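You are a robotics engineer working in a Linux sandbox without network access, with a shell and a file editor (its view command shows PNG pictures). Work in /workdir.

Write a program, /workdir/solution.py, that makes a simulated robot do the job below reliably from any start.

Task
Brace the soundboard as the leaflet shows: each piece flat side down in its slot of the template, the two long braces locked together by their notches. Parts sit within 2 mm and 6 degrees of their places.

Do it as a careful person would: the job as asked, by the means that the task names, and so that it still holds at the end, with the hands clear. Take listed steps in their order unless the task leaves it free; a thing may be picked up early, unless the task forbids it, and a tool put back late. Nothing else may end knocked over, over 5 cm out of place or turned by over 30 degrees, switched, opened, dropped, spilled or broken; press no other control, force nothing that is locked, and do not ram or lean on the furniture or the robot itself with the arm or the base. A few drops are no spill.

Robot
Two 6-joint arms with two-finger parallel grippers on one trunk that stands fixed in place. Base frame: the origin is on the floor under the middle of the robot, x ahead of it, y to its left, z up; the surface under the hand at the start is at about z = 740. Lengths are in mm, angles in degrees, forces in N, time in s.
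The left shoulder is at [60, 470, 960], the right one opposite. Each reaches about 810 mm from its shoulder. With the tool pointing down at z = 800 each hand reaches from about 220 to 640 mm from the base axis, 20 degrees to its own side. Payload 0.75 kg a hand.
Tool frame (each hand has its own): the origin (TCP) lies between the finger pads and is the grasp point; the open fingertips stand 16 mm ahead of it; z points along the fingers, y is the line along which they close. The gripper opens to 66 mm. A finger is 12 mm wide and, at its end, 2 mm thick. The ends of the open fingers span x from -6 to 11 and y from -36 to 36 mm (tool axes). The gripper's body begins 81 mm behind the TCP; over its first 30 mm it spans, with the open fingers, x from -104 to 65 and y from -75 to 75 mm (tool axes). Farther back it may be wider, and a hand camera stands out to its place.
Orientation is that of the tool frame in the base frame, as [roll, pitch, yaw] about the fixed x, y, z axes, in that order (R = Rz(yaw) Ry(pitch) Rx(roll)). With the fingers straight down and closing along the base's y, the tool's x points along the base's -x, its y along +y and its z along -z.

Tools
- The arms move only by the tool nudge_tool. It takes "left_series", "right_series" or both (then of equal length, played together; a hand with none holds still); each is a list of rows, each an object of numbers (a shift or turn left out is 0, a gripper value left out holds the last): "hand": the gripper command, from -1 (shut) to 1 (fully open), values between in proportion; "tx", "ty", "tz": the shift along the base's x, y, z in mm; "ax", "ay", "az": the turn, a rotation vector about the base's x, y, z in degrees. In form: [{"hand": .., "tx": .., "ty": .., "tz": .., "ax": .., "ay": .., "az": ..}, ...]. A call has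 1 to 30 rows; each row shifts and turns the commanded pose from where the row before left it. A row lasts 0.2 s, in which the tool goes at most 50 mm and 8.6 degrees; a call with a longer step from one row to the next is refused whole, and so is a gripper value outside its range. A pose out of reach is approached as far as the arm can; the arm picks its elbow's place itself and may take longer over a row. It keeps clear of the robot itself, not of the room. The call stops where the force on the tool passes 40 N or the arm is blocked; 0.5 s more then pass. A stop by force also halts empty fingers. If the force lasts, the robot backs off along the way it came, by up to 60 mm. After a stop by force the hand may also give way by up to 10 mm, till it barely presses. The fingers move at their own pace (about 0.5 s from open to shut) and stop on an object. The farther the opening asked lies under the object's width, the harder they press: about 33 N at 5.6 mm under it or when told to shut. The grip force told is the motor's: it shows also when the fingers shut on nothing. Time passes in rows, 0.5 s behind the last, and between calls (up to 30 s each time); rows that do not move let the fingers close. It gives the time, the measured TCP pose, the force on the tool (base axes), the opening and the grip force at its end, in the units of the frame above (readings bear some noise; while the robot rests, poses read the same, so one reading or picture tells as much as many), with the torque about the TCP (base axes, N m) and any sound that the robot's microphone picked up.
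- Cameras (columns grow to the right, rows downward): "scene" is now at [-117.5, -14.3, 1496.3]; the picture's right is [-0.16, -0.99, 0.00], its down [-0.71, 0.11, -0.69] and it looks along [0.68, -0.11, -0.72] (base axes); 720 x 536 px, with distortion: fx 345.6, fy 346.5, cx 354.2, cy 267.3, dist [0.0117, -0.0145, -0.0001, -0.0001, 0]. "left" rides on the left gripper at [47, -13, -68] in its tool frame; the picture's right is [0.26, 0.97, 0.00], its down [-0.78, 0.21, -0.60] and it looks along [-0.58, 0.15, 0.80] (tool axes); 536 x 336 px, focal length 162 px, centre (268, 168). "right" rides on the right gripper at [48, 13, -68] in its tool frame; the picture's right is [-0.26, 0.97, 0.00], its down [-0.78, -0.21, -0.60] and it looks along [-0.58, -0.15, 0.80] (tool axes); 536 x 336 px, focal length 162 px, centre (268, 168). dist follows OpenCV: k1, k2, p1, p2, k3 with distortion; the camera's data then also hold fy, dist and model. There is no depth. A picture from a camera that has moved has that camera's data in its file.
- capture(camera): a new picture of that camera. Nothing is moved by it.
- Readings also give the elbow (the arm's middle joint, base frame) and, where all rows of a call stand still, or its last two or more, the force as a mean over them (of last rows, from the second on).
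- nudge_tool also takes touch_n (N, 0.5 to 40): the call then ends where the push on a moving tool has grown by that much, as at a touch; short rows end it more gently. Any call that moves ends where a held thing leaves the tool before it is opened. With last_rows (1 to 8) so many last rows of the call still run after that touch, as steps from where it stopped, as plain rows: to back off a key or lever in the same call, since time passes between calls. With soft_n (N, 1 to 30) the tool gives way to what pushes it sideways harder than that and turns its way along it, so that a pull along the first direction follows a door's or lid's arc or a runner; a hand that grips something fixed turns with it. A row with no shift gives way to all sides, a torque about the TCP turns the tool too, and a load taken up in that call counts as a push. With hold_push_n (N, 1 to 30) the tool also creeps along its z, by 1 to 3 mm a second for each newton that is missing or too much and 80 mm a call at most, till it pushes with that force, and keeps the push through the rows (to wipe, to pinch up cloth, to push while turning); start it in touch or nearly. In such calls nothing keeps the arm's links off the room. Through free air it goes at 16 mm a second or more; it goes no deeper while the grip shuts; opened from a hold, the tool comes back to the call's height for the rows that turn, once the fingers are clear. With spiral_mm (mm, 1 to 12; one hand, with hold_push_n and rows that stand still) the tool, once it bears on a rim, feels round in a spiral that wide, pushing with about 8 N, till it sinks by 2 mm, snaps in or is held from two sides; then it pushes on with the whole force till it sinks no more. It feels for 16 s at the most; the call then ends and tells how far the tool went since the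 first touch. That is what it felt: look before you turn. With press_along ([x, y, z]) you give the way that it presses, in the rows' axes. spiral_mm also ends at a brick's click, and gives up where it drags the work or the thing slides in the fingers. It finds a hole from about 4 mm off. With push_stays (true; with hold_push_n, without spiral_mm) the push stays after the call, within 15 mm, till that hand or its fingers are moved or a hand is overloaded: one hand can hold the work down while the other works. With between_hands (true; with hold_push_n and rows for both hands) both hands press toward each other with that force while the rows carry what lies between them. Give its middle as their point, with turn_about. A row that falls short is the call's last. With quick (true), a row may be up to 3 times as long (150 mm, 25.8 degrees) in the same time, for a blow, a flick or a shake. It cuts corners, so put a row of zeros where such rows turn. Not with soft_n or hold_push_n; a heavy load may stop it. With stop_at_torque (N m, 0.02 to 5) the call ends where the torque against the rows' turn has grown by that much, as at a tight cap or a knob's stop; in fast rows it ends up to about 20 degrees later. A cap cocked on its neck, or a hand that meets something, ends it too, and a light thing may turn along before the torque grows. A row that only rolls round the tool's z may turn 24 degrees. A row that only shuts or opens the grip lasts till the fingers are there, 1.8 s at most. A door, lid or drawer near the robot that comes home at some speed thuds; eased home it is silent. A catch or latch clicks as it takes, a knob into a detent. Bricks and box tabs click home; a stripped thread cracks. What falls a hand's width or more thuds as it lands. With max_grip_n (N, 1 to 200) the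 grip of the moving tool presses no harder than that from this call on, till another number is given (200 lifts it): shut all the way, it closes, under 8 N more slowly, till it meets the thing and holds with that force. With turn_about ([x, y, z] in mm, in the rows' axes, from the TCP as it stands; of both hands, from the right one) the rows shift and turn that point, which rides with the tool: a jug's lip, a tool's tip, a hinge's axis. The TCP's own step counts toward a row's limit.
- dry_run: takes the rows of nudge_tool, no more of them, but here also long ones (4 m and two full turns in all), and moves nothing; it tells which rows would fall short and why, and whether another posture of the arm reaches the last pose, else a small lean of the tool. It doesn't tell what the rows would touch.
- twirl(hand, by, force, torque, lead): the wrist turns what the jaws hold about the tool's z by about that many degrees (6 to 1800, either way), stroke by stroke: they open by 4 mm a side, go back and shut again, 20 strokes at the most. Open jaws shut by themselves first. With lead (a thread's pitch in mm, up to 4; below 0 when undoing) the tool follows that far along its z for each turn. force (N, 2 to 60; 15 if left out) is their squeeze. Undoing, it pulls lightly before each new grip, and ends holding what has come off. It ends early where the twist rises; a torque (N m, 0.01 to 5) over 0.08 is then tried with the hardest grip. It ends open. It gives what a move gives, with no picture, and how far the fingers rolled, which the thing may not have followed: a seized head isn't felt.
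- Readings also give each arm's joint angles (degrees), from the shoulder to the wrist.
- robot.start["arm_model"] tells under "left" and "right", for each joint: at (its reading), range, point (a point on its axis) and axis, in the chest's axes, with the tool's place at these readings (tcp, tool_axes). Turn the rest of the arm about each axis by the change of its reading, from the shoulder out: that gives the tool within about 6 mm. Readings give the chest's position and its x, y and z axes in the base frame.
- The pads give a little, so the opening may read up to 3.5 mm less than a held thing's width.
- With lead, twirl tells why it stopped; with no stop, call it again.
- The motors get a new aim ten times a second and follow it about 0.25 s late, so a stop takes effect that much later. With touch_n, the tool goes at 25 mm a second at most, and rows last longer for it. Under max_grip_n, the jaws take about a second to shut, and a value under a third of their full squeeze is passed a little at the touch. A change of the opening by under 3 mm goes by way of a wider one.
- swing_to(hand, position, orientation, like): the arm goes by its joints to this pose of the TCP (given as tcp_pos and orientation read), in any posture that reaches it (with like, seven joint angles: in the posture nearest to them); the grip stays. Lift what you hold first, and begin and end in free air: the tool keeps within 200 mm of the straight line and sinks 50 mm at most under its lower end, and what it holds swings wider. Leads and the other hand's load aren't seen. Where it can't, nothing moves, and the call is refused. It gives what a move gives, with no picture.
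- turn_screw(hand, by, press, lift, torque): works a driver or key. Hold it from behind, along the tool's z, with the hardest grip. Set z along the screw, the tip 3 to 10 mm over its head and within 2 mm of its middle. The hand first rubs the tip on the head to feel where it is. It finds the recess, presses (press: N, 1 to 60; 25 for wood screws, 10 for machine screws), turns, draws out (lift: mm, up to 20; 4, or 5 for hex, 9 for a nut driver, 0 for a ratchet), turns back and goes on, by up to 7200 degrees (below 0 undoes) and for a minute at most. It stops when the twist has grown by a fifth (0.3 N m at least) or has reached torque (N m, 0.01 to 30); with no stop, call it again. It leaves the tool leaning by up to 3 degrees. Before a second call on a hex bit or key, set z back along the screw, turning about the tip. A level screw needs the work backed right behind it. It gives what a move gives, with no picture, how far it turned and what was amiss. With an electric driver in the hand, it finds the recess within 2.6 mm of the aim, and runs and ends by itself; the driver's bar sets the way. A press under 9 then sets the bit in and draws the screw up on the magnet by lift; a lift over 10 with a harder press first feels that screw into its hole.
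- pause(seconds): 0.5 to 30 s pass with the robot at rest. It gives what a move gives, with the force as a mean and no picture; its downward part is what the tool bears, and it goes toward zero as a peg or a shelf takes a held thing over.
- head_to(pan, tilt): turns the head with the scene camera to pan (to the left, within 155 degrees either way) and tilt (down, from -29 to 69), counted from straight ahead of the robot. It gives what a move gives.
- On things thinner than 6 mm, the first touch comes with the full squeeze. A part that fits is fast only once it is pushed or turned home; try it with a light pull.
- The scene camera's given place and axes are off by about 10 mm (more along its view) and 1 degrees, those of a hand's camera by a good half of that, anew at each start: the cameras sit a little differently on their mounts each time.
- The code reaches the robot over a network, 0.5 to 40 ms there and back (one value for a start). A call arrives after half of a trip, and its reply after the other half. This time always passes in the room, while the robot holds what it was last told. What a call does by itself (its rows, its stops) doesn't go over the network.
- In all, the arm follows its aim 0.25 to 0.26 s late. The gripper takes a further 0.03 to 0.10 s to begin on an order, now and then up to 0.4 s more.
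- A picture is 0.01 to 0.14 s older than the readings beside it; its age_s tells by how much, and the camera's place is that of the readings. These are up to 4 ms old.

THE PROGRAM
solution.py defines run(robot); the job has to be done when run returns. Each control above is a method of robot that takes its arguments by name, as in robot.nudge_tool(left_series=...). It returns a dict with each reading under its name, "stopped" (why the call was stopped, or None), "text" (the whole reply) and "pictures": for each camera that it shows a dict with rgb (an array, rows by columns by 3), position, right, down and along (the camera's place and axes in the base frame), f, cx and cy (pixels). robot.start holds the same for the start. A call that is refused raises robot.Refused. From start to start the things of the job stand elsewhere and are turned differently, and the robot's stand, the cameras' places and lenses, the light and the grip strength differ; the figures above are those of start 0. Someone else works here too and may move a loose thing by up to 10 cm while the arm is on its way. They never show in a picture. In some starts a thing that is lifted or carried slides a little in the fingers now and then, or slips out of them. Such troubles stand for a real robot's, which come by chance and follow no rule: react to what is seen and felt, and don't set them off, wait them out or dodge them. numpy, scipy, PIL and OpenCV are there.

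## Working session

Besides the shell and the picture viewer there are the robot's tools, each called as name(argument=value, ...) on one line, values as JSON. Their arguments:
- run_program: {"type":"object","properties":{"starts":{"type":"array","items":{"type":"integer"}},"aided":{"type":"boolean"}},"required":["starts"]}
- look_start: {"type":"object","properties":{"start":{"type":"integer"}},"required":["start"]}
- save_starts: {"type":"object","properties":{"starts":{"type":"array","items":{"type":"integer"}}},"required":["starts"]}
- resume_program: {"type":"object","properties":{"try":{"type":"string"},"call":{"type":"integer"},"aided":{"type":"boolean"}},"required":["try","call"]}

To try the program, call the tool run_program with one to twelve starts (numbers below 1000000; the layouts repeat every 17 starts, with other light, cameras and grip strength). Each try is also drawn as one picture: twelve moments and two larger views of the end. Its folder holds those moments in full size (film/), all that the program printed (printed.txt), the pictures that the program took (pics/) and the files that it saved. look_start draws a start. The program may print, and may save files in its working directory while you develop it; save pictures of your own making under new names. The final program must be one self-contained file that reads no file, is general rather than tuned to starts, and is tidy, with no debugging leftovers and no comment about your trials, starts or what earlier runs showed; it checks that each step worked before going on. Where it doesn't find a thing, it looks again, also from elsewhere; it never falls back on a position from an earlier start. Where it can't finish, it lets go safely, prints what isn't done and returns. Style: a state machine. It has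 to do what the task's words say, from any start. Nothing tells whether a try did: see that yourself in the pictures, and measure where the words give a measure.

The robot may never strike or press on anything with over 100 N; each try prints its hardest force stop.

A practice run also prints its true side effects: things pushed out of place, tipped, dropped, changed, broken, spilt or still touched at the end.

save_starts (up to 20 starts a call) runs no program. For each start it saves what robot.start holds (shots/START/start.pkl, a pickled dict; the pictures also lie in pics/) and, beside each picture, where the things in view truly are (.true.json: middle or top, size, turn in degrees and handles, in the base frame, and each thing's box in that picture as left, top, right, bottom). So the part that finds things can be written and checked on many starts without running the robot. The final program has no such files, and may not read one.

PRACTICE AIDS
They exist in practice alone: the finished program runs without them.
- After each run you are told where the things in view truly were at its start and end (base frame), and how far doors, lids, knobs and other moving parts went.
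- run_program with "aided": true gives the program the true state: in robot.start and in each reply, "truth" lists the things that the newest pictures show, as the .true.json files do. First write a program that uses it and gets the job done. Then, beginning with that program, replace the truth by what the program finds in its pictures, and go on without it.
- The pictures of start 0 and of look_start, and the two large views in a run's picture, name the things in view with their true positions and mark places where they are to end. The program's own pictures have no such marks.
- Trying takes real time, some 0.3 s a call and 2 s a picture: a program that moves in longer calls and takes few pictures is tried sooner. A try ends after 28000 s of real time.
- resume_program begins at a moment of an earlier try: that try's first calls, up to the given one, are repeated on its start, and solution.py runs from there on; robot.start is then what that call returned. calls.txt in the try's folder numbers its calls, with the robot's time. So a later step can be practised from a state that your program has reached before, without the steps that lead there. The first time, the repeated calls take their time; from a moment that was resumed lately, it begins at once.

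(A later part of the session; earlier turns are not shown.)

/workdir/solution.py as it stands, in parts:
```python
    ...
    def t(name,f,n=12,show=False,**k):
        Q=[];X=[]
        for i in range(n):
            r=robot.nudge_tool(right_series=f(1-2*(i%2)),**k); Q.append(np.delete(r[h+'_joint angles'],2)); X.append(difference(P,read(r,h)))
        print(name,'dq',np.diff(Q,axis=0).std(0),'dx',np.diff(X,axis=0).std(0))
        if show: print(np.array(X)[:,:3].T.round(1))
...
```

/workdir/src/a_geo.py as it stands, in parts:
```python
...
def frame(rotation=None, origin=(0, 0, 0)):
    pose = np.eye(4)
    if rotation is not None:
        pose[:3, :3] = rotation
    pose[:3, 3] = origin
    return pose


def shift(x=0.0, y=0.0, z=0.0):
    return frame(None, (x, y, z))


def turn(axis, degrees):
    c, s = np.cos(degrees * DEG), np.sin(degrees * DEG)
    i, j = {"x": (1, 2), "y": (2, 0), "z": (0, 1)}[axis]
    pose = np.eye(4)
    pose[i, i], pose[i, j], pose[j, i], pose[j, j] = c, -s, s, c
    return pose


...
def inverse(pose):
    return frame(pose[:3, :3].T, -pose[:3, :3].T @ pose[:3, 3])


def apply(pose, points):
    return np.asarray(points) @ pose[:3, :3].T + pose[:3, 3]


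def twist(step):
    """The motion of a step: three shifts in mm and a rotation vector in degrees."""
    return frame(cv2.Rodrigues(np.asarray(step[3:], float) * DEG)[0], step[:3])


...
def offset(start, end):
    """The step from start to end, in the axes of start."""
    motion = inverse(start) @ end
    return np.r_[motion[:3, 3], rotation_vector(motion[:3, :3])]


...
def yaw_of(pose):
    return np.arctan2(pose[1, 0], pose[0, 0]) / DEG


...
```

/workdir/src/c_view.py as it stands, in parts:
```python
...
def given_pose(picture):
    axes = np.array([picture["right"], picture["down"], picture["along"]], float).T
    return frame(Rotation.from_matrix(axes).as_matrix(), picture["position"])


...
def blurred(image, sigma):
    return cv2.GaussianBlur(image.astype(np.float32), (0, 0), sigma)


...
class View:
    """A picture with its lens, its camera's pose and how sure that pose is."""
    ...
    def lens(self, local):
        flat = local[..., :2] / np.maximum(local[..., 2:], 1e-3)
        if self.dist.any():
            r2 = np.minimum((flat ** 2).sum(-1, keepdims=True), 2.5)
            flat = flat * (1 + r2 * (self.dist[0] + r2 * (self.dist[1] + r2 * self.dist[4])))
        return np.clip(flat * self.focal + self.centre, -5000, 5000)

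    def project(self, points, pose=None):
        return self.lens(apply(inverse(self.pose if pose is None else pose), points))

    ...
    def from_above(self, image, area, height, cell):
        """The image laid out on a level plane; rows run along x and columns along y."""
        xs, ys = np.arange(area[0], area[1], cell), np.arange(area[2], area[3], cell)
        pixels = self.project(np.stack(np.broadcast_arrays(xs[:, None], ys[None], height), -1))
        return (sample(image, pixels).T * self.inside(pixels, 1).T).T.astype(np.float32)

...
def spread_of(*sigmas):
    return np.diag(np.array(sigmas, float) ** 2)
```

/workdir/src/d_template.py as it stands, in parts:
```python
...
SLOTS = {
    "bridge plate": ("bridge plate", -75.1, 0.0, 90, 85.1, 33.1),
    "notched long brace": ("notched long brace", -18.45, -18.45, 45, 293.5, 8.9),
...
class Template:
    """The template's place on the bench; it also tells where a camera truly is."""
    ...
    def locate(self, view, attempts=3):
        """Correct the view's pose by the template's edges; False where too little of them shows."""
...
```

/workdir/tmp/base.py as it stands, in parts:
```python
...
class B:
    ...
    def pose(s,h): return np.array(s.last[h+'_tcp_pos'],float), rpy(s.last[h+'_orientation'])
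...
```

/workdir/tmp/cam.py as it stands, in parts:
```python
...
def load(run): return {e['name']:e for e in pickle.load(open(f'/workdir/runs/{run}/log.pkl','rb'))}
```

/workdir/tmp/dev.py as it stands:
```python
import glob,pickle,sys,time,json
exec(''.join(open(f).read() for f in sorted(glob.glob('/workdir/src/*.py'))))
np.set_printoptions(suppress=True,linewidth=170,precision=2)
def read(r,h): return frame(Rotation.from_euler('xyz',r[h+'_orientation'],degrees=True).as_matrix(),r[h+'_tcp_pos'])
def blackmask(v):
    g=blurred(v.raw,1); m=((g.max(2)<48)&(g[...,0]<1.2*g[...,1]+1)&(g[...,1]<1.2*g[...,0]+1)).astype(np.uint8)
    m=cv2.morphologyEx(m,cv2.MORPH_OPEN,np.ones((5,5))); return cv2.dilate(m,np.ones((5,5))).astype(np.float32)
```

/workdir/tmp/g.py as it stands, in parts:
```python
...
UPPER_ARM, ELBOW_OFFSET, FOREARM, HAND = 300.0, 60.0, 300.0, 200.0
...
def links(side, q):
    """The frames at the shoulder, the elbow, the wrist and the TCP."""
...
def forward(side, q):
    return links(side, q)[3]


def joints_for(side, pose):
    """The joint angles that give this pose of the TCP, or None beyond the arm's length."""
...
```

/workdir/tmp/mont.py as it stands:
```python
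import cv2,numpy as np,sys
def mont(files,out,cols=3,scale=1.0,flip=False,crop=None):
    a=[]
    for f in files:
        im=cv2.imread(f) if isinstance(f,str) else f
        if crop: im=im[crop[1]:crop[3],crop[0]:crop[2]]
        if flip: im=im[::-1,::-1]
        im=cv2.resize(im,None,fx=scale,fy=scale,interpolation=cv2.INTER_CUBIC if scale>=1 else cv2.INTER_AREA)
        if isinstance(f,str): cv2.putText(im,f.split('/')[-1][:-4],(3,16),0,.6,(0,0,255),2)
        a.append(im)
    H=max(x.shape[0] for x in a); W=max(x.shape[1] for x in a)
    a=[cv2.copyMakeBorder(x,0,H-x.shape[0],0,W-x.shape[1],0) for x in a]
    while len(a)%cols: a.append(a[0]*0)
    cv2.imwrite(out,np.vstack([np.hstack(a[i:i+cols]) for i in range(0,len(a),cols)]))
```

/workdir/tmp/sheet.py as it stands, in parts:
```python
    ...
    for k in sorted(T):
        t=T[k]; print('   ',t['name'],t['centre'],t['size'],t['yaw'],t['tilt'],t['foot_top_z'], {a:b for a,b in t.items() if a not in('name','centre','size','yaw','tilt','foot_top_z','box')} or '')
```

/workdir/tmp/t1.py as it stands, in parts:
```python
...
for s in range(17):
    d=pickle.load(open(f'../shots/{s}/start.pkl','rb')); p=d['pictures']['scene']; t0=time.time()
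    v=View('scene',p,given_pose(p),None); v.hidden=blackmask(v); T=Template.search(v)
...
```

View /workdir/tmp/v.png

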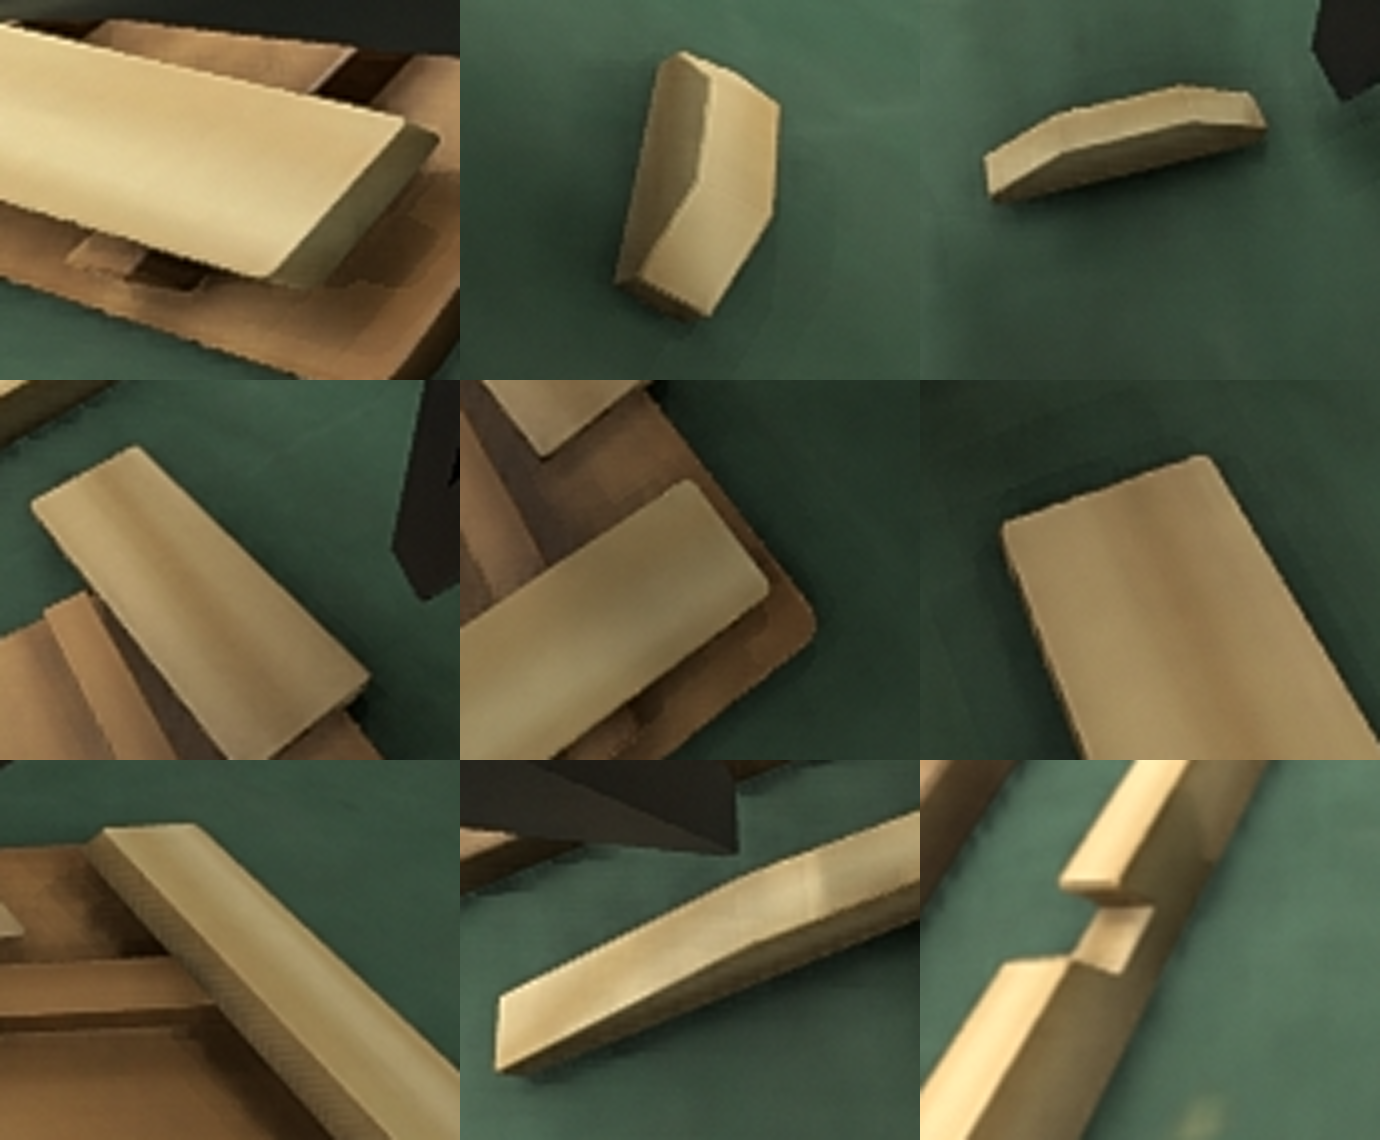

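```bash
cd /workdir/tmp && cat > t8.py <<'E'
from dev import *
from mont import mont
TP=pickle.load(open('TP.pkl','rb'))
ims=[]
for s in range(17):
    st=pickle.load(open(f'../shots/{s}/start.pkl','rb')); p=st['pictures']['scene']
    v=View('scene',p,given_pose(p),None); T=Template(TP[s]); v.spread=spread_of(15,15,15,2,2,2); T.locate(v)
    im=v.from_above(v.raw,(150,950,-750,750),740,3.0)[::-1,::-1,::-1].astype('uint8').copy()
    for x in (200,300,400): cv2.line(im,(0,int((950-x)/3)),(20,int((950-x)/3)),(0,0,255),1)
    cv2.putText(im,'%d: %d %d'%(s,TP[s][0,3],TP[s][1,3]),(3,16),0,.5,(0,0,255),1)
    ims.append(im)
    tr=json.load(open(f'../shots/{s}/pics/000_scene.true.json'))['things']
    print(s,[(t['centre'],t['yaw'],t['tilt'],t['foot_top_z']) for t in tr if t['name']=='bridge plate'])
mont(ims,'v.png',cols=3)
E
python t8.py
```

```text
0 [([452.0, -444.0, 748.0], -99.0, 0, [746.0, 751.0])]
1 [([322.0, -411.0, 756.0], -23.0, 0, [754.0, 759.0])]
2 [([438.0, -409.0, 748.0], -81.0, 0, [746.0, 751.0])]
3 [([560.0, -474.0, 742.0], 179.0, 0, [740.0, 744.0])]
4 [([568.0, -465.0, 742.0], -23.0, 0, [740.0, 744.0])]
5 [([403.0, -433.0, 756.0], 155.0, 0, [754.0, 759.0])]
6 [([537.0, -356.0, 752.0], 36.0, 12, [740.0, 763.0])]
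7 [([320.0, -417.0, 753.0], -104.0, 18, [745.0, 761.0])]
8 [([608.0, -382.0, 742.0], 105.0, 0, [740.0, 744.0])]
9 [([449.0, -366.0, 754.0], -128.0, 14, [746.0, 762.0])]
10 [([409.0, -372.0, 753.0], -35.0, 47, [740.0, 766.0])]
11 [([551.0, -452.0, 748.0], -89.0, 0, [746.0, 751.0])]
12 [([543.0, -315.0, 752.0], 41.0, 14, [740.0, 765.0])]
13 [([538.0, -402.0, 747.0], -19.0, 6, [740.0, 753.0])]
14 [([518.0, -369.0, 753.0], 93.0, 17, [746.0, 759.0])]
15 [([563.0, -363.0, 742.0], 104.0, 0, [740.0, 744.0])]
16 [([453.0, -415.0, 756.0], 137.0, 0, [754.0, 759.0])]
```

View /workdir/tmp/v.png

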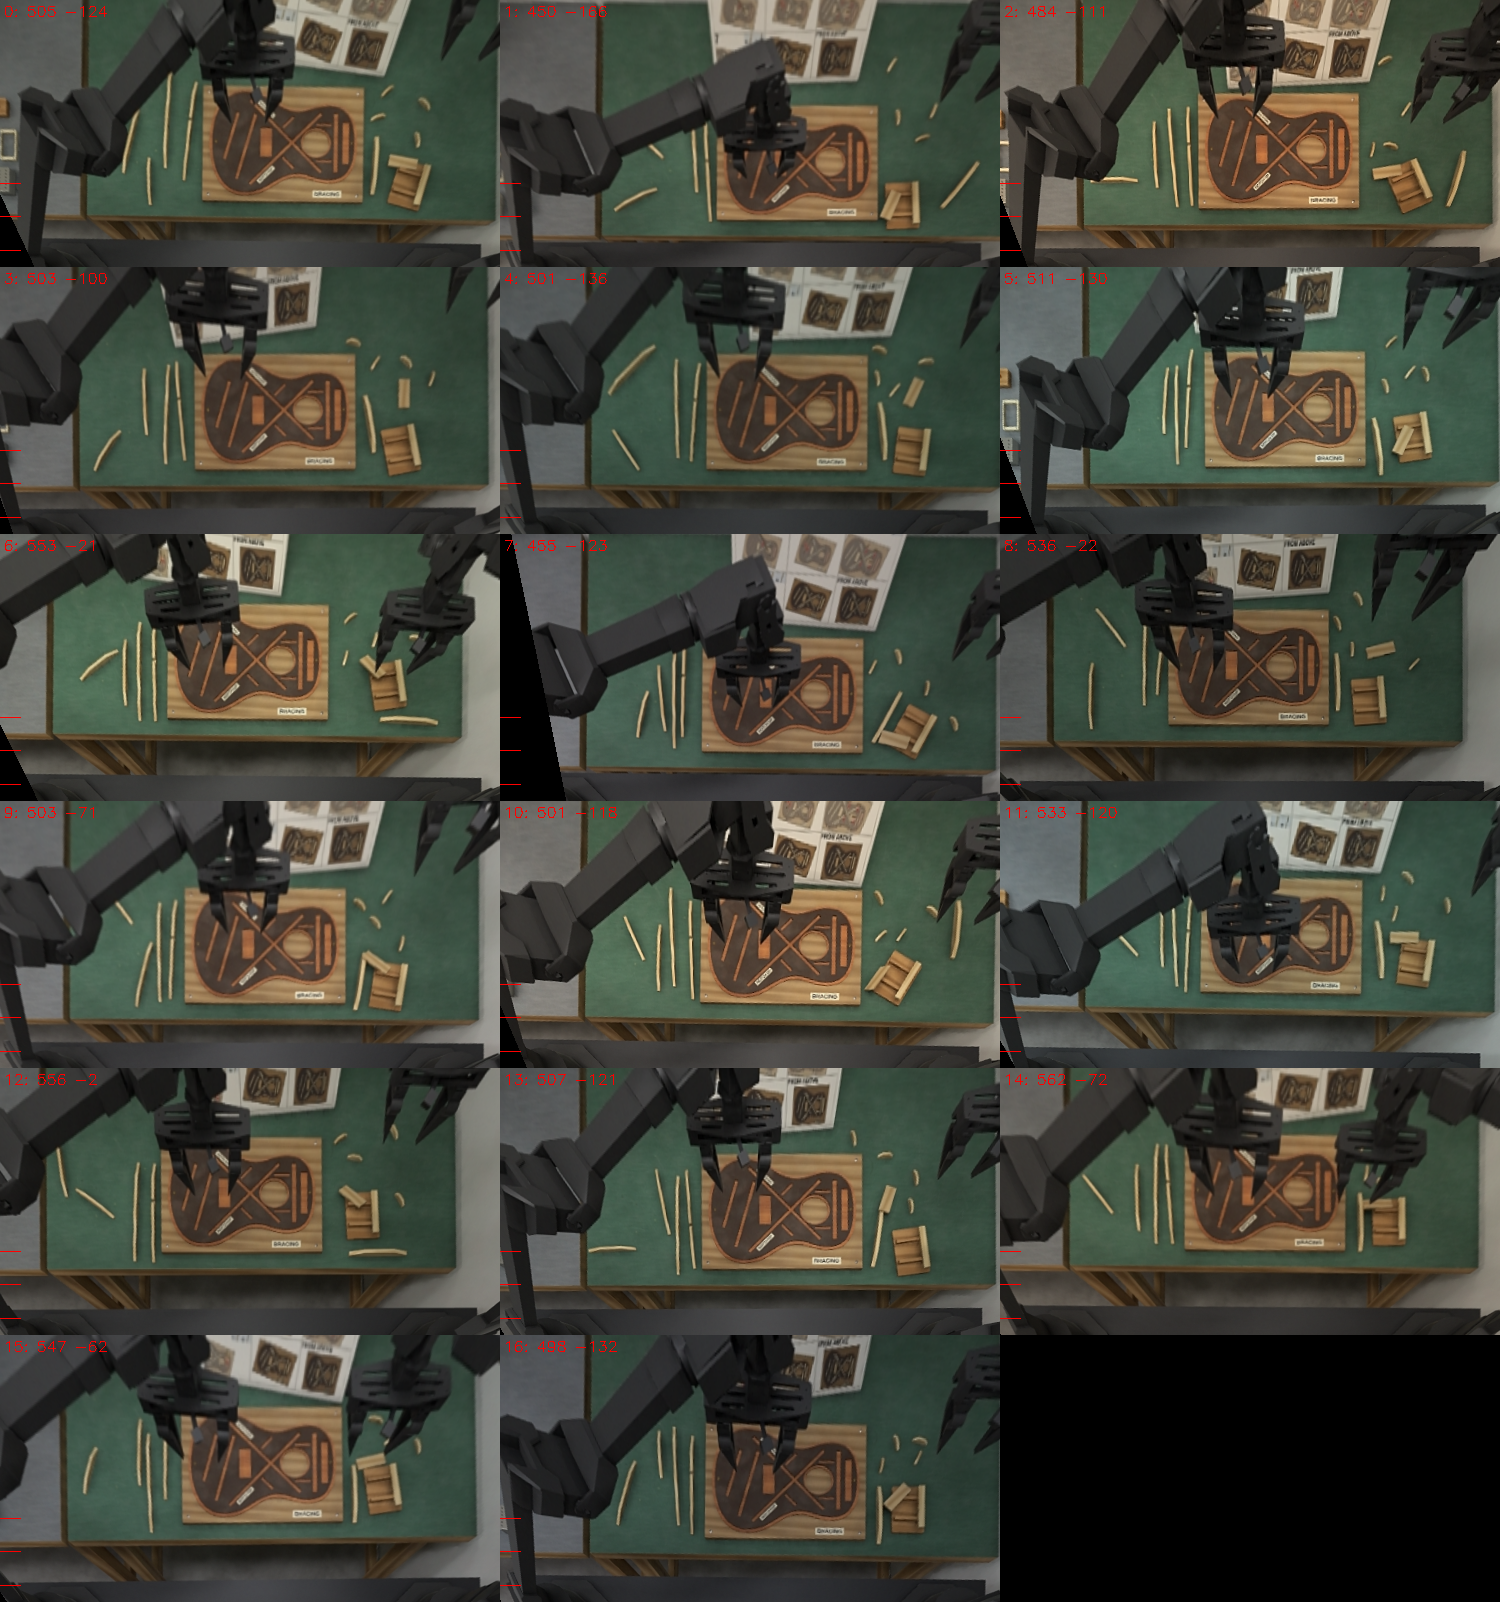

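```bash
cd /workdir
sed -n '/^def run/,$p' solution.py | head -120; grep -n "class \|^def " solution.py | tail -20; ls runs/008_start0; tail -30 runs/008_start0/printed.txt; python - <<'E'
import pickle
st=pickle.load(open('/workdir/shots/0/start.pkl','rb'))
print(st['arm_model']['right']); print([k for k in st])
E
```

```text
def run(robot):
    h='right'; P=shift(480,-200,830)@POINTING_DOWN; q=joints_for(h,P); np.set_printoptions(precision=2,suppress=True,linewidth=200)
    robot.swing_to(hand=h,position=P[:3,3].tolist(),orientation=[180,0,180],like=np.insert(q,2,0).tolist())
    robot.pause(seconds=10)
    def t(name,f,n=12,show=False,**k):
        Q=[];X=[]
        for i in range(n):
            r=robot.nudge_tool(right_series=f(1-2*(i%2)),**k); Q.append(np.delete(r[h+'_joint angles'],2)); X.append(difference(P,read(r,h)))
        print(name,'dq',np.diff(Q,axis=0).std(0),'dx',np.diff(X,axis=0).std(0))
        if show: print(np.array(X)[:,:3].T.round(1))
    t('zero',lambda s:[{'tx':0}])
    t('tx.01',lambda s:[{'tx':.01*s}])
    t('az.01',lambda s:[{'az':.01*s}])
    t('tx.3',lambda s:[{'tx':.3*s}])
    t('az.1',lambda s:[{'az':.1*s}])
    t('az.1 idle',lambda s:[{'az':.1*s}]+[{'tx':0}]*3)
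    t('tx2 back',lambda s:[{'tx':2},{'tx':-2}])
    t('az2 back',lambda s:[{'az':2},{'az':-2}])
    t('ay.1',lambda s:[{'ay':.1*s}])
    t('ty.5',lambda s:[{'ty':.5}],n=24,show=True)
    t('tz-.5',lambda s:[{'tz':-.5}],n=34,show=True)
35:def flat_pose(x, y, z, yaw):
39:def inverse(pose):
43:def apply(pose, points):
47:def twist(step):
52:def twists(steps):
59:def rotation_vector(matrix):
63:def offset(start, end):
69:def difference(start, end):
74:def moved(pose, step):
79:def raised(pose, height):
83:def yaw_of(pose):
87:def wrap(degrees, period=360):
91:def norm(vector):
95:def unit(vectors):
110:def shoulder(side):
114:def links(side, q):
123:def forward(side, q):
127:def joints_for(side, pose):
145:def read(r,h): return frame(Rotation.from_euler('xyz',r[h+'_orientation'],degrees=True).as_matrix(),r[h+'_tcp_pos'])
146:def run(robot):
calls.txt
film
film.png
pics
printed.txt
solution.py
zero dq [0.   0.03 0.03 0.   0.   0.  ] dx [0.04 0.05 0.04 0.   0.   0.  ]
tx.01 dq [0.   0.   0.03 0.   0.   0.  ] dx [0.04 0.09 0.04 0.   0.   0.  ]
az.01 dq [0.   0.03 0.   0.   0.   0.03] dx [0.03 0.04 0.04 0.   0.   0.03]
tx.3 dq [0.   0.   0.03 0.   0.   0.  ] dx [0.12 0.07 0.1  0.   0.   0.  ]
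az.1 dq [0.   0.03 0.   0.   0.04 0.  ] dx [0.04 0.03 0.04 0.   0.   0.  ]
az.1 idle dq [0.   0.03 0.03 0.   0.   0.  ] dx [0.06 0.04 0.09 0.   0.   0.  ]
tx2 back dq [0.   0.   0.   0.   0.04 0.03] dx [0.07 0.07 0.05 0.03 0.06 0.  ]
az2 back dq [0.   0.   0.04 0.03 0.19 0.09] dx [0.51 0.35 0.14 0.07 0.14 0.08]
ay.1 dq [0.   0.   0.   0.   0.03 0.03] dx [0.04 0.04 0.03 0.   0.   0.03]
ty.5 dq [0.06 0.05 0.1  0.   0.06 0.05] dx [0.12 0.49 0.3  0.05 0.06 0.05]
[[ -4.4  -4.3  -4.3  -4.5  -4.4  -4.3  -4.2  -4.2  -4.4  -4.3  -4.2  -4.2  -4.1  -4.   -3.8  -3.9  -3.8  -3.6  -3.8  -3.7  -3.7  -3.7  -3.8  -3.9]
 [ -3.1  -3.1  -3.1  -3.2  -3.1  -2.7  -2.6  -2.5  -1.6  -1.5  -0.5  -0.3   0.6   0.8   2.2   2.3   2.4   3.5   3.3   3.4   4.6   4.7   4.8   6.1]
 [-10.7 -10.7 -10.7 -10.6 -10.6 -10.1 -10.1 -10.   -9.3  -9.2  -8.8  -8.8  -8.2  -8.2  -8.   -8.5  -8.5  -8.3  -8.8  -8.8  -8.9  -8.9  -9.4  -9.5]]
tz-.5 dq [0.02 0.05 0.02 0.   0.06 0.02] dx [0.16 0.15 0.37 0.05 0.04 0.02]
[[ -3.8  -4.   -4.   -4.   -3.5  -3.5  -3.5  -3.   -3.   -3.2  -3.2  -3.   -3.   -2.9  -2.6  -2.6  -2.6  -2.7  -2.6  -2.6  -2.3  -2.3  -2.1  -1.9  -2.   -2.1  -2.   -2.1  -1.9  -1.9  -1.9  -1.8
   -1.6  -1.6]
 [  6.2   6.4   6.5   6.7   7.    7.1   7.2   7.6   7.6   7.6   7.6   7.7   7.7   7.8   8.2   8.2   8.2   8.4   8.6   8.6   8.9   8.7   9.    9.2   9.2   8.9   9.    9.    9.2   9.2   9.2   9.3
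    9.5   9.5]
 [ -9.4 -10.2 -10.2 -10.5 -10.7 -11.2 -11.4 -11.4 -11.5 -12.  -12.2 -13.2 -13.3 -14.3 -14.4 -15.  -15.5 -15.6 -16.  -16.  -16.1 -16.2 -17.  -17.1 -17.3 -18.7 -18.9 -19.8 -20.7 -20.8 -21.8 -21.9
  -22.1 -22.3]]
{'at': [16.86, 0.92, 0.0, 86.29, -0.08, 93.95, 16.68], 'range': [[-175.0, 175.0], [-104.0, 70.0], [0.0, 0.0], [2.0, 178.0], [-175.0, 175.0], [-105.0, 126.0], [-175.0, 175.0]], 'point': [[60.0, -470.0, -48.0], [60.0, -470.0, 0.0], [60.0, -470.0, 0.0], [121.6, -451.3, 299.0], [312.7, -393.4, 308.8], [408.3, -364.4, 313.6], [406.4, -365.2, 208.9]], 'axis': [[0.0, 0.0, 1.0], [-0.2901, 0.957, 0.0], [0.0, 0.0, 0.0], [-0.2901, 0.957, 0.0], [0.9559, 0.2897, 0.0487], [-0.29, 0.957, -0.0014], [-0.0189, -0.0072, -0.9998]], 'slides': [False, False, False, False, False, False, False], 'tcp': [404.6, -365.9, 113.9], 'tool_axes': [[-0.9998, -0.0022, 0.0181], [-0.0023, 1.0, -0.0072], [-0.0181, -0.0072, -0.9998]]}
['stopped', 'text', 'clock', 'left_tcp_pos', 'left_orientation', 'left_contact_force', 'left_ft_torque', 'left_opening', 'left_grasp_force', 'left_joint angles', 'left_elbow', 'right_tcp_pos', 'right_orientation', 'right_contact_force', 'right_ft_torque', 'right_opening', 'right_grasp_force', 'right_joint angles', 'right_elbow', 'chest position', 'chest axes', 'head pan, tilt', 'pictures', 'arm_model']
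```

```bash
cd /workdir/tmp && cat > t9.py <<'E'
from dev import *
from mont import mont
CAL=pickle.load(open('CAL.pkl','rb'))
MOUNT={'left':twist([47.7,-12.6,-68,-31.13,-23.97,72.44]),'right':twist([47.5,12.6,-67,-25.67,-33.37,100.8])}
L=pickle.load(open('../runs/007_start0/log.pkl','rb'))
print(set(e['tag'] for e in L), L[0].keys(), [(e['h'],e['state'][e['h']+'_opening']) for e in L if e['tag']=='pic'])
rings=[(17.1,-2,7.9,1.9),(-12,-7,14.5,13),(-50,-22,30,27),(-70,-30,30,45)]
ims=[]
for e in [e for e in L if e['tag']=='pic'][:]:
    h=e['h']; w=e['state'][h+'_opening']
    v=View(h,e['pic'],MOUNT[h]@twist(CAL[0,h][9:]),None)
    im=(255*(v.raw/255)**.55).astype('uint8')[:,:,::-1].copy()
    for sg in (1,-1):
        R=[np.array([[xa,sg*(w/2+.3),z],[xb,sg*(w/2+.3),z],[xb,sg*(w/2+t),z],[xa,sg*(w/2+t),z]]) for z,xa,xb,t in rings]
        segs=[(r[i],r[(i+1)%4]) for r in R for i in range(4)]+[(a[i],b[i]) for a,b in zip(R,R[1:]) for i in range(4)]
        for a,b in segs:
            P=a+np.linspace(0,1,30)[:,None]*(b-a); P=P[apply(inverse(v.pose),P)[:,2]>4]
            if len(P)>1: cv2.polylines(im,[np.int32(v.project(P))],False,(0,255*(sg>0),255),1)
    ims.append(im)
mont([ims[i] for i in (0,2,3,4,5,len(ims)-1,len(ims)-2,len(ims)-4,len(ims)-6)],'v.png',cols=3)
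E
python t9.py
```

```text
{'pic', 'j2', 'j1', 'pre', 'j0', 'j4', 'j5', 'j3', 'open'} dict_keys(['tag', 'h', 'qc', 'state']) [('left', 66.2), ('left', 46.0), ('left', 25.8), ('left', 9.9), ('left', 0.1), ('left', 66.2), ('right', 65.9), ('right', 46.2), ('right', 26.1), ('right', 10.1), ('right', 0.0), ('right', 66.0)]
```

View /workdir/tmp/v.png

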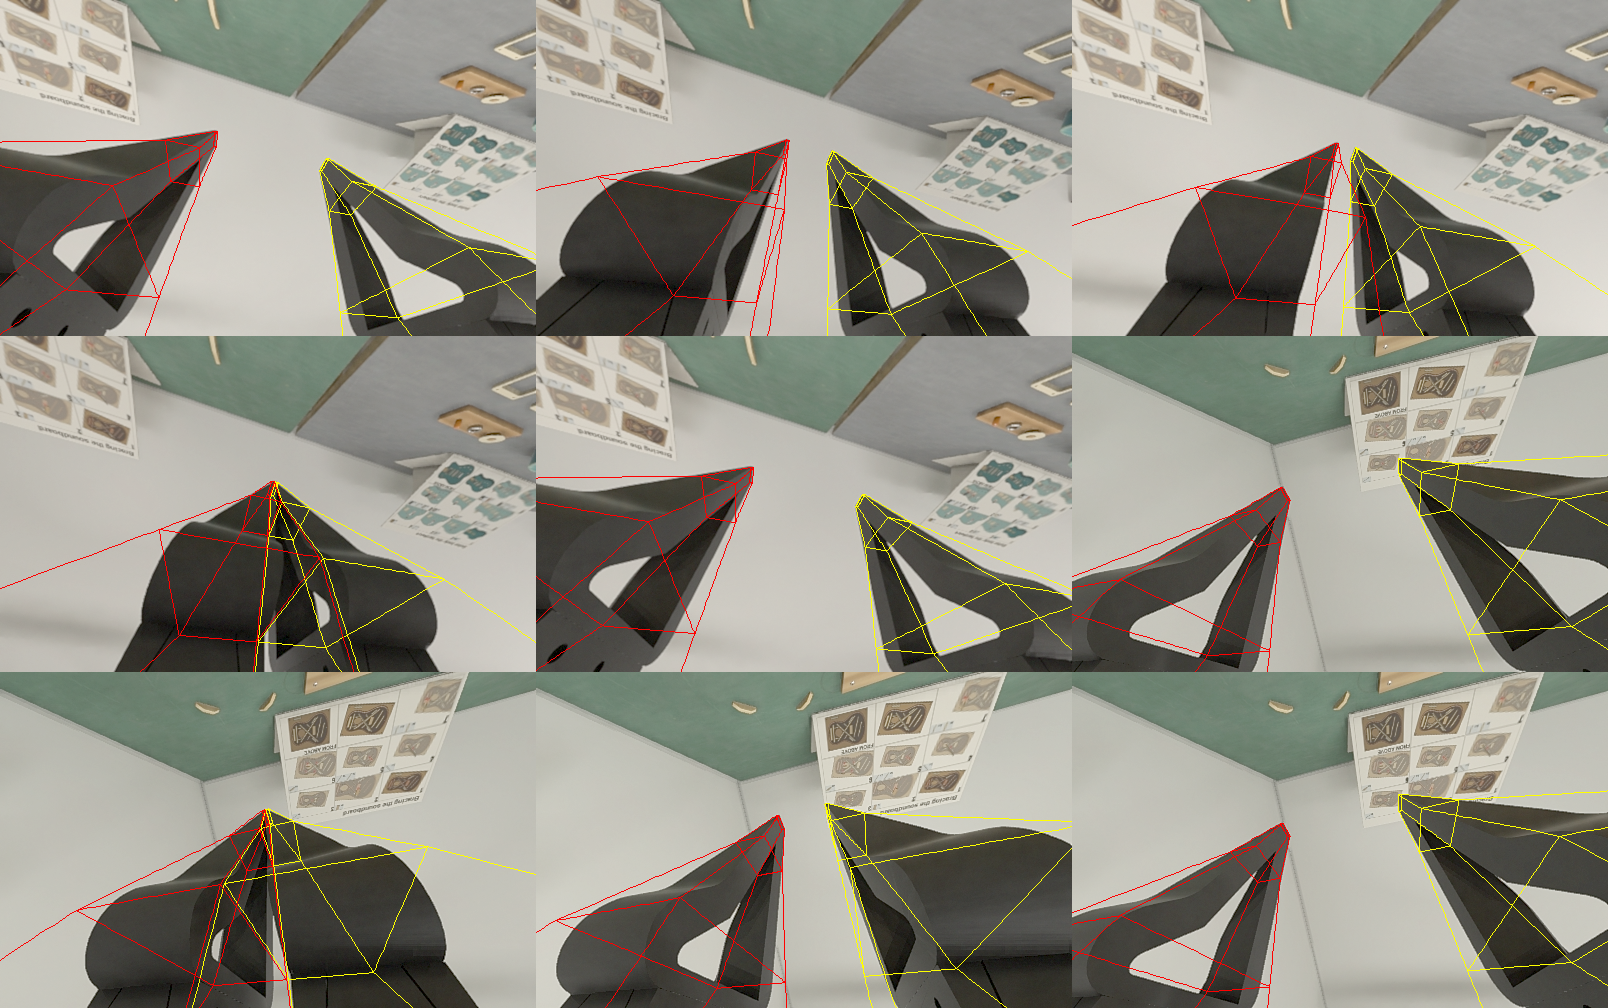

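```bash
cd /workdir/tmp && cat > t9.py <<'E'
from dev import *
from mont import mont
from scipy.optimize import minimize
CAL=pickle.load(open('CAL.pkl','rb'))
MOUNT={'left':twist([47.7,-12.6,-68,-31.13,-23.97,72.44]),'right':twist([47.5,12.6,-67,-25.67,-33.37,100.8])}
L=[e for e in pickle.load(open('../runs/007_start0/log.pkl','rb')) if e['tag']=='pic']
V=[]
for e in L:
    h=e['h']; w=e['state'][h+'_opening']; v=View(h,e['pic'],MOUNT[h]@twist(CAL[0,h][9:]),None)
    m=(blurred(v.raw,1).max(2)<100).astype('uint8'); m[:115]=0
    n,lab=cv2.connectedComponents(m); m=np.isin(lab,np.unique(lab[-1][m[-1]>0])).astype('uint8')
    V.append((v,w,ndimage.binary_fill_holes(m)))
def masks(x,v,w):
    rings=[(17.1,-2,7.9,1.9)]+[tuple(r) for r in x.reshape(-1,4)]
    m=np.zeros((336,536),np.uint8)
    for sg in (1,-1):
        R=[np.array([[xa,sg*(w/2+.3),z],[xb,sg*(w/2+.3),z],[xb,sg*(w/2+t),z],[xa,sg*(w/2+t),z]]) for z,xa,xb,t in rings]
        for a,b in zip(R,R[1:]):
            c=np.vstack([a,b]); P=(c[:,None,None]+np.linspace(0,1,8)[:,None]*(c[None,:,None]-c[:,None,None])).reshape(-1,3)
            P=P[apply(inverse(v.pose),P)[:,2]>3]
            if len(P)>2: cv2.fillConvexPoly(m,cv2.convexHull(np.int32(v.project(P)*8-4)),1,shift=3)
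    return m>0
def cost(x):
    c=0
    for v,w,m in V[:5]+V[6:11]:
        k=masks(x,v,w); c+=6*(m&~k).sum()+(k&~m).sum()
    return c/1000+0.002*((x-x0)**2).sum()
x0=np.array([-20,-8,17,14, -48,-12,34,19, -75,-15,34,15.])
rng=np.random.default_rng(0); mean=x0.copy(); C=np.eye(12)*16
for it in range(25):
    S=rng.multivariate_normal(mean,C,60); c=np.array([cost(s) for s in S]); b=S[np.argsort(c)[:12]]; C=.6*C+.4*((b-mean).T@(b-mean))/12; mean=b.mean(0)
print(mean.reshape(-1,4),cost(mean),cost(x0))
ims=[]
for v,w,m in V:
    im=(255*(v.raw/255)**.55).astype('uint8')[:,:,::-1].copy(); k=masks(mean,v,w).astype('uint8')
    cv2.drawContours(im,cv2.findContours(k,cv2.RETR_LIST,1)[0],-1,(0,0,255),1); ims.append(im)
mont([ims[i] for i in (0,2,3,7,8,9)],'v.png',cols=3)
E
python t9.py
```

```text
[[-33.72 -11.97  17.39  26.78]
 [-45.21 -14.14  27.03  29.13]
 [-77.42 -22.28  20.51  22.13]] 68.08649418996005 274.116
```

View /workdir/tmp/v.png

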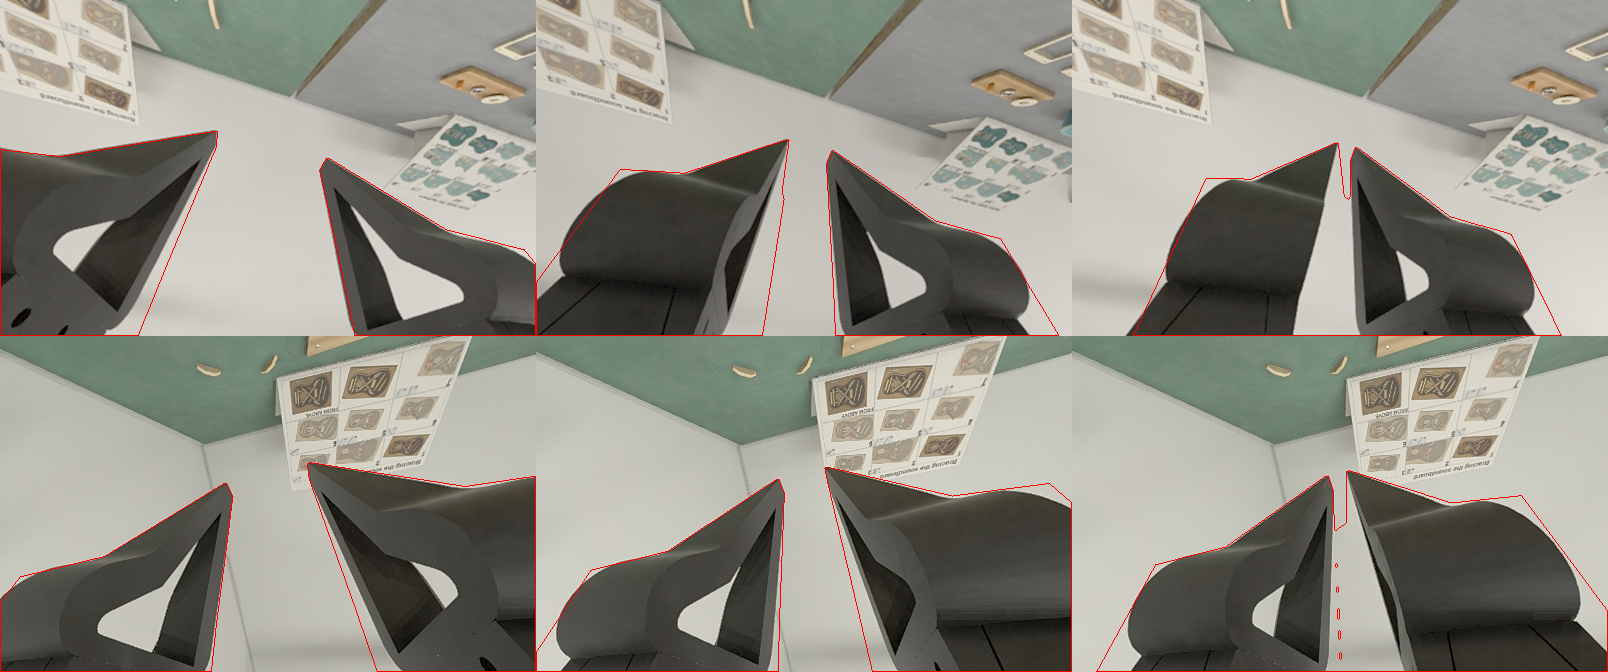

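```bash
cd /workdir && cat > src/e_solid.py <<'E'
# ----------------------------------------------------------------------------
# The shape of a hand and its arm, in convex parts
# ----------------------------------------------------------------------------

MOUNT = {"left": twist([47.7, -12.6, -68, -31.13, -23.97, 72.44]),
         "right": twist([47.5, 12.6, -67, -25.67, -33.37, 100.8])}
FINGERTIP = np.array([3.0, 0.0, 17.1])
PAD_GAP = 0.33
# Cuts through a finger: z, least x, greatest x, thickness
FINGER_END = ((17.1, -1.95, 7.9, 1.9), (2.1, -4.4, 11.2, 7.6))
FINGER = (FINGER_END[0], (-34, -12, 17.5, 27), (-45, -18, 27, 29), (-81, -22, 24, 24))


def box(low, high):
    return np.array([[x, y, z] for x in (low[0], high[0]) for y in (low[1], high[1]) for z in (low[2], high[2])], float)


def finger_part(cuts, opening, sign):
    return np.array([[x, sign * (opening / 2 + PAD_GAP + y), z]
                     for z, x0, x1, thickness in cuts for x in (x0, x1) for y in (0, thickness)])


def finger_parts(opening):
    return [finger_part(cuts, opening, sign) for cuts in zip(FINGER, FINGER[1:]) for sign in (1, -1)]


def body_parts(side):
    return [box((-104, -75, -135), (65, 75, -81)), box((-45, -45, -230), (45, 45, -135)),
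            apply(MOUNT[side], box((-21, -21, -25), (21, 21, 0)))]


def arm_parts(side, q):
    _, elbow, wrist, _ = links(side, q)
    return [apply(elbow, box((-45, -40, -45), (FOREARM + 20, 40, 45))),
            apply(elbow @ turn("y", 90 - q[2]), box((-ELBOW_OFFSET - 40, -55, -UPPER_ARM), (0, 55, 20)))]


def filled(corners, counts):
    """A lattice of points through a part with eight corners."""
    points = corners.reshape(2, 2, 2, 3)
    for axis, count in enumerate(counts):
        points = np.linspace(points.take(0, axis), points.take(1, axis), count, axis=axis)
    return points.reshape(-1, 3)


def hand_points(side, opening):
    tips = [filled(finger_part(FINGER_END, opening, sign), (6, 5, 2)) for sign in (1, -1)]
    return np.vstack(tips + [filled(part, (6, 4, 3)) for part in finger_parts(opening)[:4]]
                     + [filled(part, (3, 7, 2) if i else (14, 12, 2)) for i, part in enumerate(body_parts(side))])


def hide(view, parts):
    """Mark the pixels that these parts, given in the base frame, may cover."""
    mask = np.zeros(view.hidden.shape, np.uint8)
    for corners in parts:
        local = apply(inverse(view.pose), filled(corners, (6, 6, 6)))
        local = local[local[:, 2] > 3]
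        if len(local) > 2:
            cv2.fillConvexPoly(mask, cv2.convexHull(np.int32(view.lens(local) * 8 - 4)), 1, shift=3)
    view.hidden = np.maximum(view.hidden, cv2.dilate(mask, np.ones((5, 5))))


def behind_box(low, high, eye, points):
    """Whether a box lies between the eye and each point, all in the box's frame."""
    rays = points - eye
    cuts = (np.array([low, high])[:, None] - eye) / np.where(abs(rays) < 1e-9, 1e-9, rays)
    return np.maximum(cuts.min(0).max(1), 0) < np.minimum(cuts.max(0).min(1), 1)


E
cat > tmp/t10.py <<'E'
# bundle fit of piece profiles on run 004
from dev import *
from mont import mont
from scipy.optimize import least_squares
L=pickle.load(open('../runs/004_start0/log.pkl','rb'))
TP=pickle.load(open('TP.pkl','rb')); CAL=pickle.load(open('CAL.pkl','rb'))
T=Template(pickle.load(open('D.pkl','rb'))[0][0]); print(T.pose[:3,3],yaw_of(T.pose))
V=[]
for e in L:
    h=e['cam']
    if h=='scene': continue
    x=CAL[0,h]; q=joints_for(h,read(e['state'],h))-[0,-.13,.14,0,0,0]
    tool=shift(*x[:3])@forward(h,q+x[3:9]); cam=tool@MOUNT[h]@twist(x[9:])
    v=View(h,e['pic'],cam,spread_of(2,2,2,.5,.5,.5)); hide(v,[apply(tool,p) for p in finger_parts(e['state'][h+'_opening'])])
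    ok=T.locate(v,1); v.name=e['name']; v.q=q; v.model=cam
    print(e['name'],ok,getattr(v,'quality',0),offset(cam,v.pose),np.sqrt(np.diag(v.spread))[[0,2,3]]); V.append(v)
pickle.dump([(v.name,v.camera,v.pose,v.spread,v.hidden>0,v.located,v.q) for v in V],open('V4.pkl','wb'))
E
cd tmp && python t10.py
```

```text
[ 504.98 -124.66  758.  ] -90.79366224268173
l0 False 0 [-0.  0.  0.  0.  0.  0.] [2.  2.  0.5]
l1 False 0 [-0.  0.  0.  0.  0.  0.] [2.  2.  0.5]
l2 False 0 [0. 0. 0. 0. 0. 0.] [2.  2.  0.5]
l3 False 0 [0. 0. 0. 0. 0. 0.] [2.  2.  0.5]
l4 False 0 [-0.  0.  0.  0.  0.  0.] [2.  2.  0.5]
l5 False 0 [-0.  0. -0.  0.  0.  0.] [2.  2.  0.5]
l6 False 0 [0. 0. 0. 0. 0. 0.] [2.  2.  0.5]
l7 False 0 [ 0. -0.  0.  0.  0.  0.] [2.  2.  0.5]
l8 False 0 [0. 0. 0. 0. 0. 0.] [2.  2.  0.5]
r0 True (657, 0.9924471299093656) [-1.09 -0.98  0.25 -0.02 -0.31  0.02] [0.13 0.21 0.1 ]
r1 True (553, 0.9875) [-0.28 -0.4  -0.03 -0.08 -0.3  -0.1 ] [0.13 0.08 0.07]
r2 True (641, 0.9726858877086495) [-0.27  0.27 -0.58 -0.03 -0.16  0.03] [0.11 0.08 0.07]
r3 True (657, 0.96759941089838) [-0.45  0.24 -0.26 -0.04 -0.23  0.01] [0.1  0.09 0.07]
r4 True (657, 0.9704579025110783) [-0.53  0.29 -0.23 -0.02 -0.16  0.06] [0.1  0.09 0.07]
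r5 True (494, 0.95) [ 0.12 -0.02 -0.39  0.12 -0.19 -0.04] [0.07 0.05 0.05]
r6 True (566, 0.9386401326699834) [ 0.16 -0.01 -0.33  0.12 -0.04 -0.01] [0.12 0.04 0.03]
r7 True (376, 0.9353233830845771) [-0.21 -0.13 -0.36 -0.01 -0.09 -0.16] [0.15 0.06 0.05]
r8 True (427, 0.9573991031390134) [-0.12 -0.42 -0.26 -0.07 -0.18 -0.09] [0.09 0.05 0.05]
r9 True (182, 0.9680851063829787) [-0.32 -0.96 -0.38  0.02 -0.13 -0.27] [0.21 0.41 0.14]
r10 True (74, 0.9367088607594937) [-0.79 -0.56 -0.97  0.08 -0.12 -0.32] [0.25 0.93 0.22]
r11 True (280, 0.8433734939759037) [ 0.44 -0.66 -0.34  0.12  0.22 -0.06] [0.35 0.44 0.06]
r12 False 0 [0. 0. 0. 0. 0. 0.] [2.  2.  0.5]
r13 True (81, 0.7105263157894737) [ 0.69 -1.04  0.57  0.18  0.15 -0.07] [1.15 1.64 0.12]
r14 False 0 [ 0.  0. -0.  0.  0.  0.] [2.  2.  0.5]
r15 False 0 [ 0. -0. -0.  0.  0.  0.] [2.  2.  0.5]
r16 False (35, 0.2966101694915254) [0. 0. 0. 0. 0. 0.] [2.  2.  0.5]
q0 True (538, 0.9817518248175182) [-1.59  3.34 -4.01 -0.69 -0.53 -0.21] [0.24 0.26 0.1 ]Traceback (most recent call last):
  File "/workdir/tmp/t10.py", line 12, in <module>
    x=CAL[0,h]; q=joints_for(h,read(e['state'],h))-[0,-.13,.14,0,0,0]
                  ~~~~~~~~~~~~~~~~~~~~~~~~~~~~~~~~^~~~~~~~~~~~~~~~~~~
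TypeError: unsupported operand type(s) for -: 'NoneType' and 'list'
```

```bash
cd /workdir/tmp && sed -i "s/q=joints_for(h,read(e\['state'\],h))-\[0,-.13,.14,0,0,0\]/q=np.delete(e['state'][h+'_joint angles'],2)/; s/if h=='scene': continue/if h=='scene' or e['name'][0]=='l': continue/; s/print(e\['name'\],ok,getattr(v,'quality',0),/print(e['name'],ok,q,/" t10.py && python t10.py | tail -15
```

```text
r16 False [  -2.6   39.2   89.2    1.3   53.7 -103.7] [0. 0. 0. 0. 0. 0.] [2.  2.  0.5]
q0 True [ 39.3  63.8  16.5   7.6 108.6  41.2] [-1.62  3.52 -4.33 -0.73 -0.53 -0.28] [0.24 0.26 0.1 ]
q1 True [ 41.2  67.   13.8   7.7 108.1  42.8] [-2.03 -1.12  3.14  0.16  1.11  0.53] [0.29 0.22 0.11]
q2 True [ 41.2  66.9  16.    7.4 106.2  42.5] [-2.11  2.76 -3.24 -0.78 -0.36 -0.23] [0.25 0.21 0.11]
q3 True [ 41.7  66.9  16.7   7.2 105.4  38.9] [-0.62  1.27 -0.68 -0.24  0.22  0.1 ] [0.25 0.18 0.11]
q4 True [ 41.7  66.7  15.4   7.  106.2  38.9] [-1.22  0.97 -0.33 -0.27  0.14  0.13] [0.23 0.19 0.1 ]
q5 True [ 41.7  67.1  14.6   7.  106.6  38.8] [-1.92  1.16 -0.37 -0.29  0.14  0.12] [0.23 0.19 0.1 ]
q6 True [30.3 48.9 55.4  0.4 76.9 30.1] [ 0.88  0.11 -1.68 -0.52  0.19  0.06] [0.39 0.66 0.18]
q7 True [30.6 51.3 58.   0.2 68.8 23.8] [ 1.82  0.75 -1.24 -0.29  0.22  0.17] [0.25 0.7  0.26]
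q8 True [ 29.5  52.4  58.5   0.8  70.1 -61.6] [ 0.46 -1.07 -0.67 -0.03  0.03 -0.13] [0.72 0.78 0.1 ]
q9 True [ 21.1  59.1  45.3   0.3  76.2 -68.6] [ 0.24 -0.27 -0.16 -0.08  0.2   0.01] [1.27 1.69 0.15]
q10 False [ 24.4  61.8  41.    0.3  80.2 113.8] [0. 0. 0. 0. 0. 0.] [2.  2.  0.5]
q11 False [ 21.1  50.2  64.6   1.   68.8 174.7] [0. 0. 0. 0. 0. 0.] [2.  2.  0.5]
q12 False [ 21.   50.   65.1   1.   68.5 174.7] [-0.  0.  0.  0.  0.  0.] [2.  2.  0.5]
q13 False [ 25.6  25.5 112.2   1.5  45.9  25.9] [-0.  0.  0.  0.  0.  0.] [2.  2.  0.5]
```

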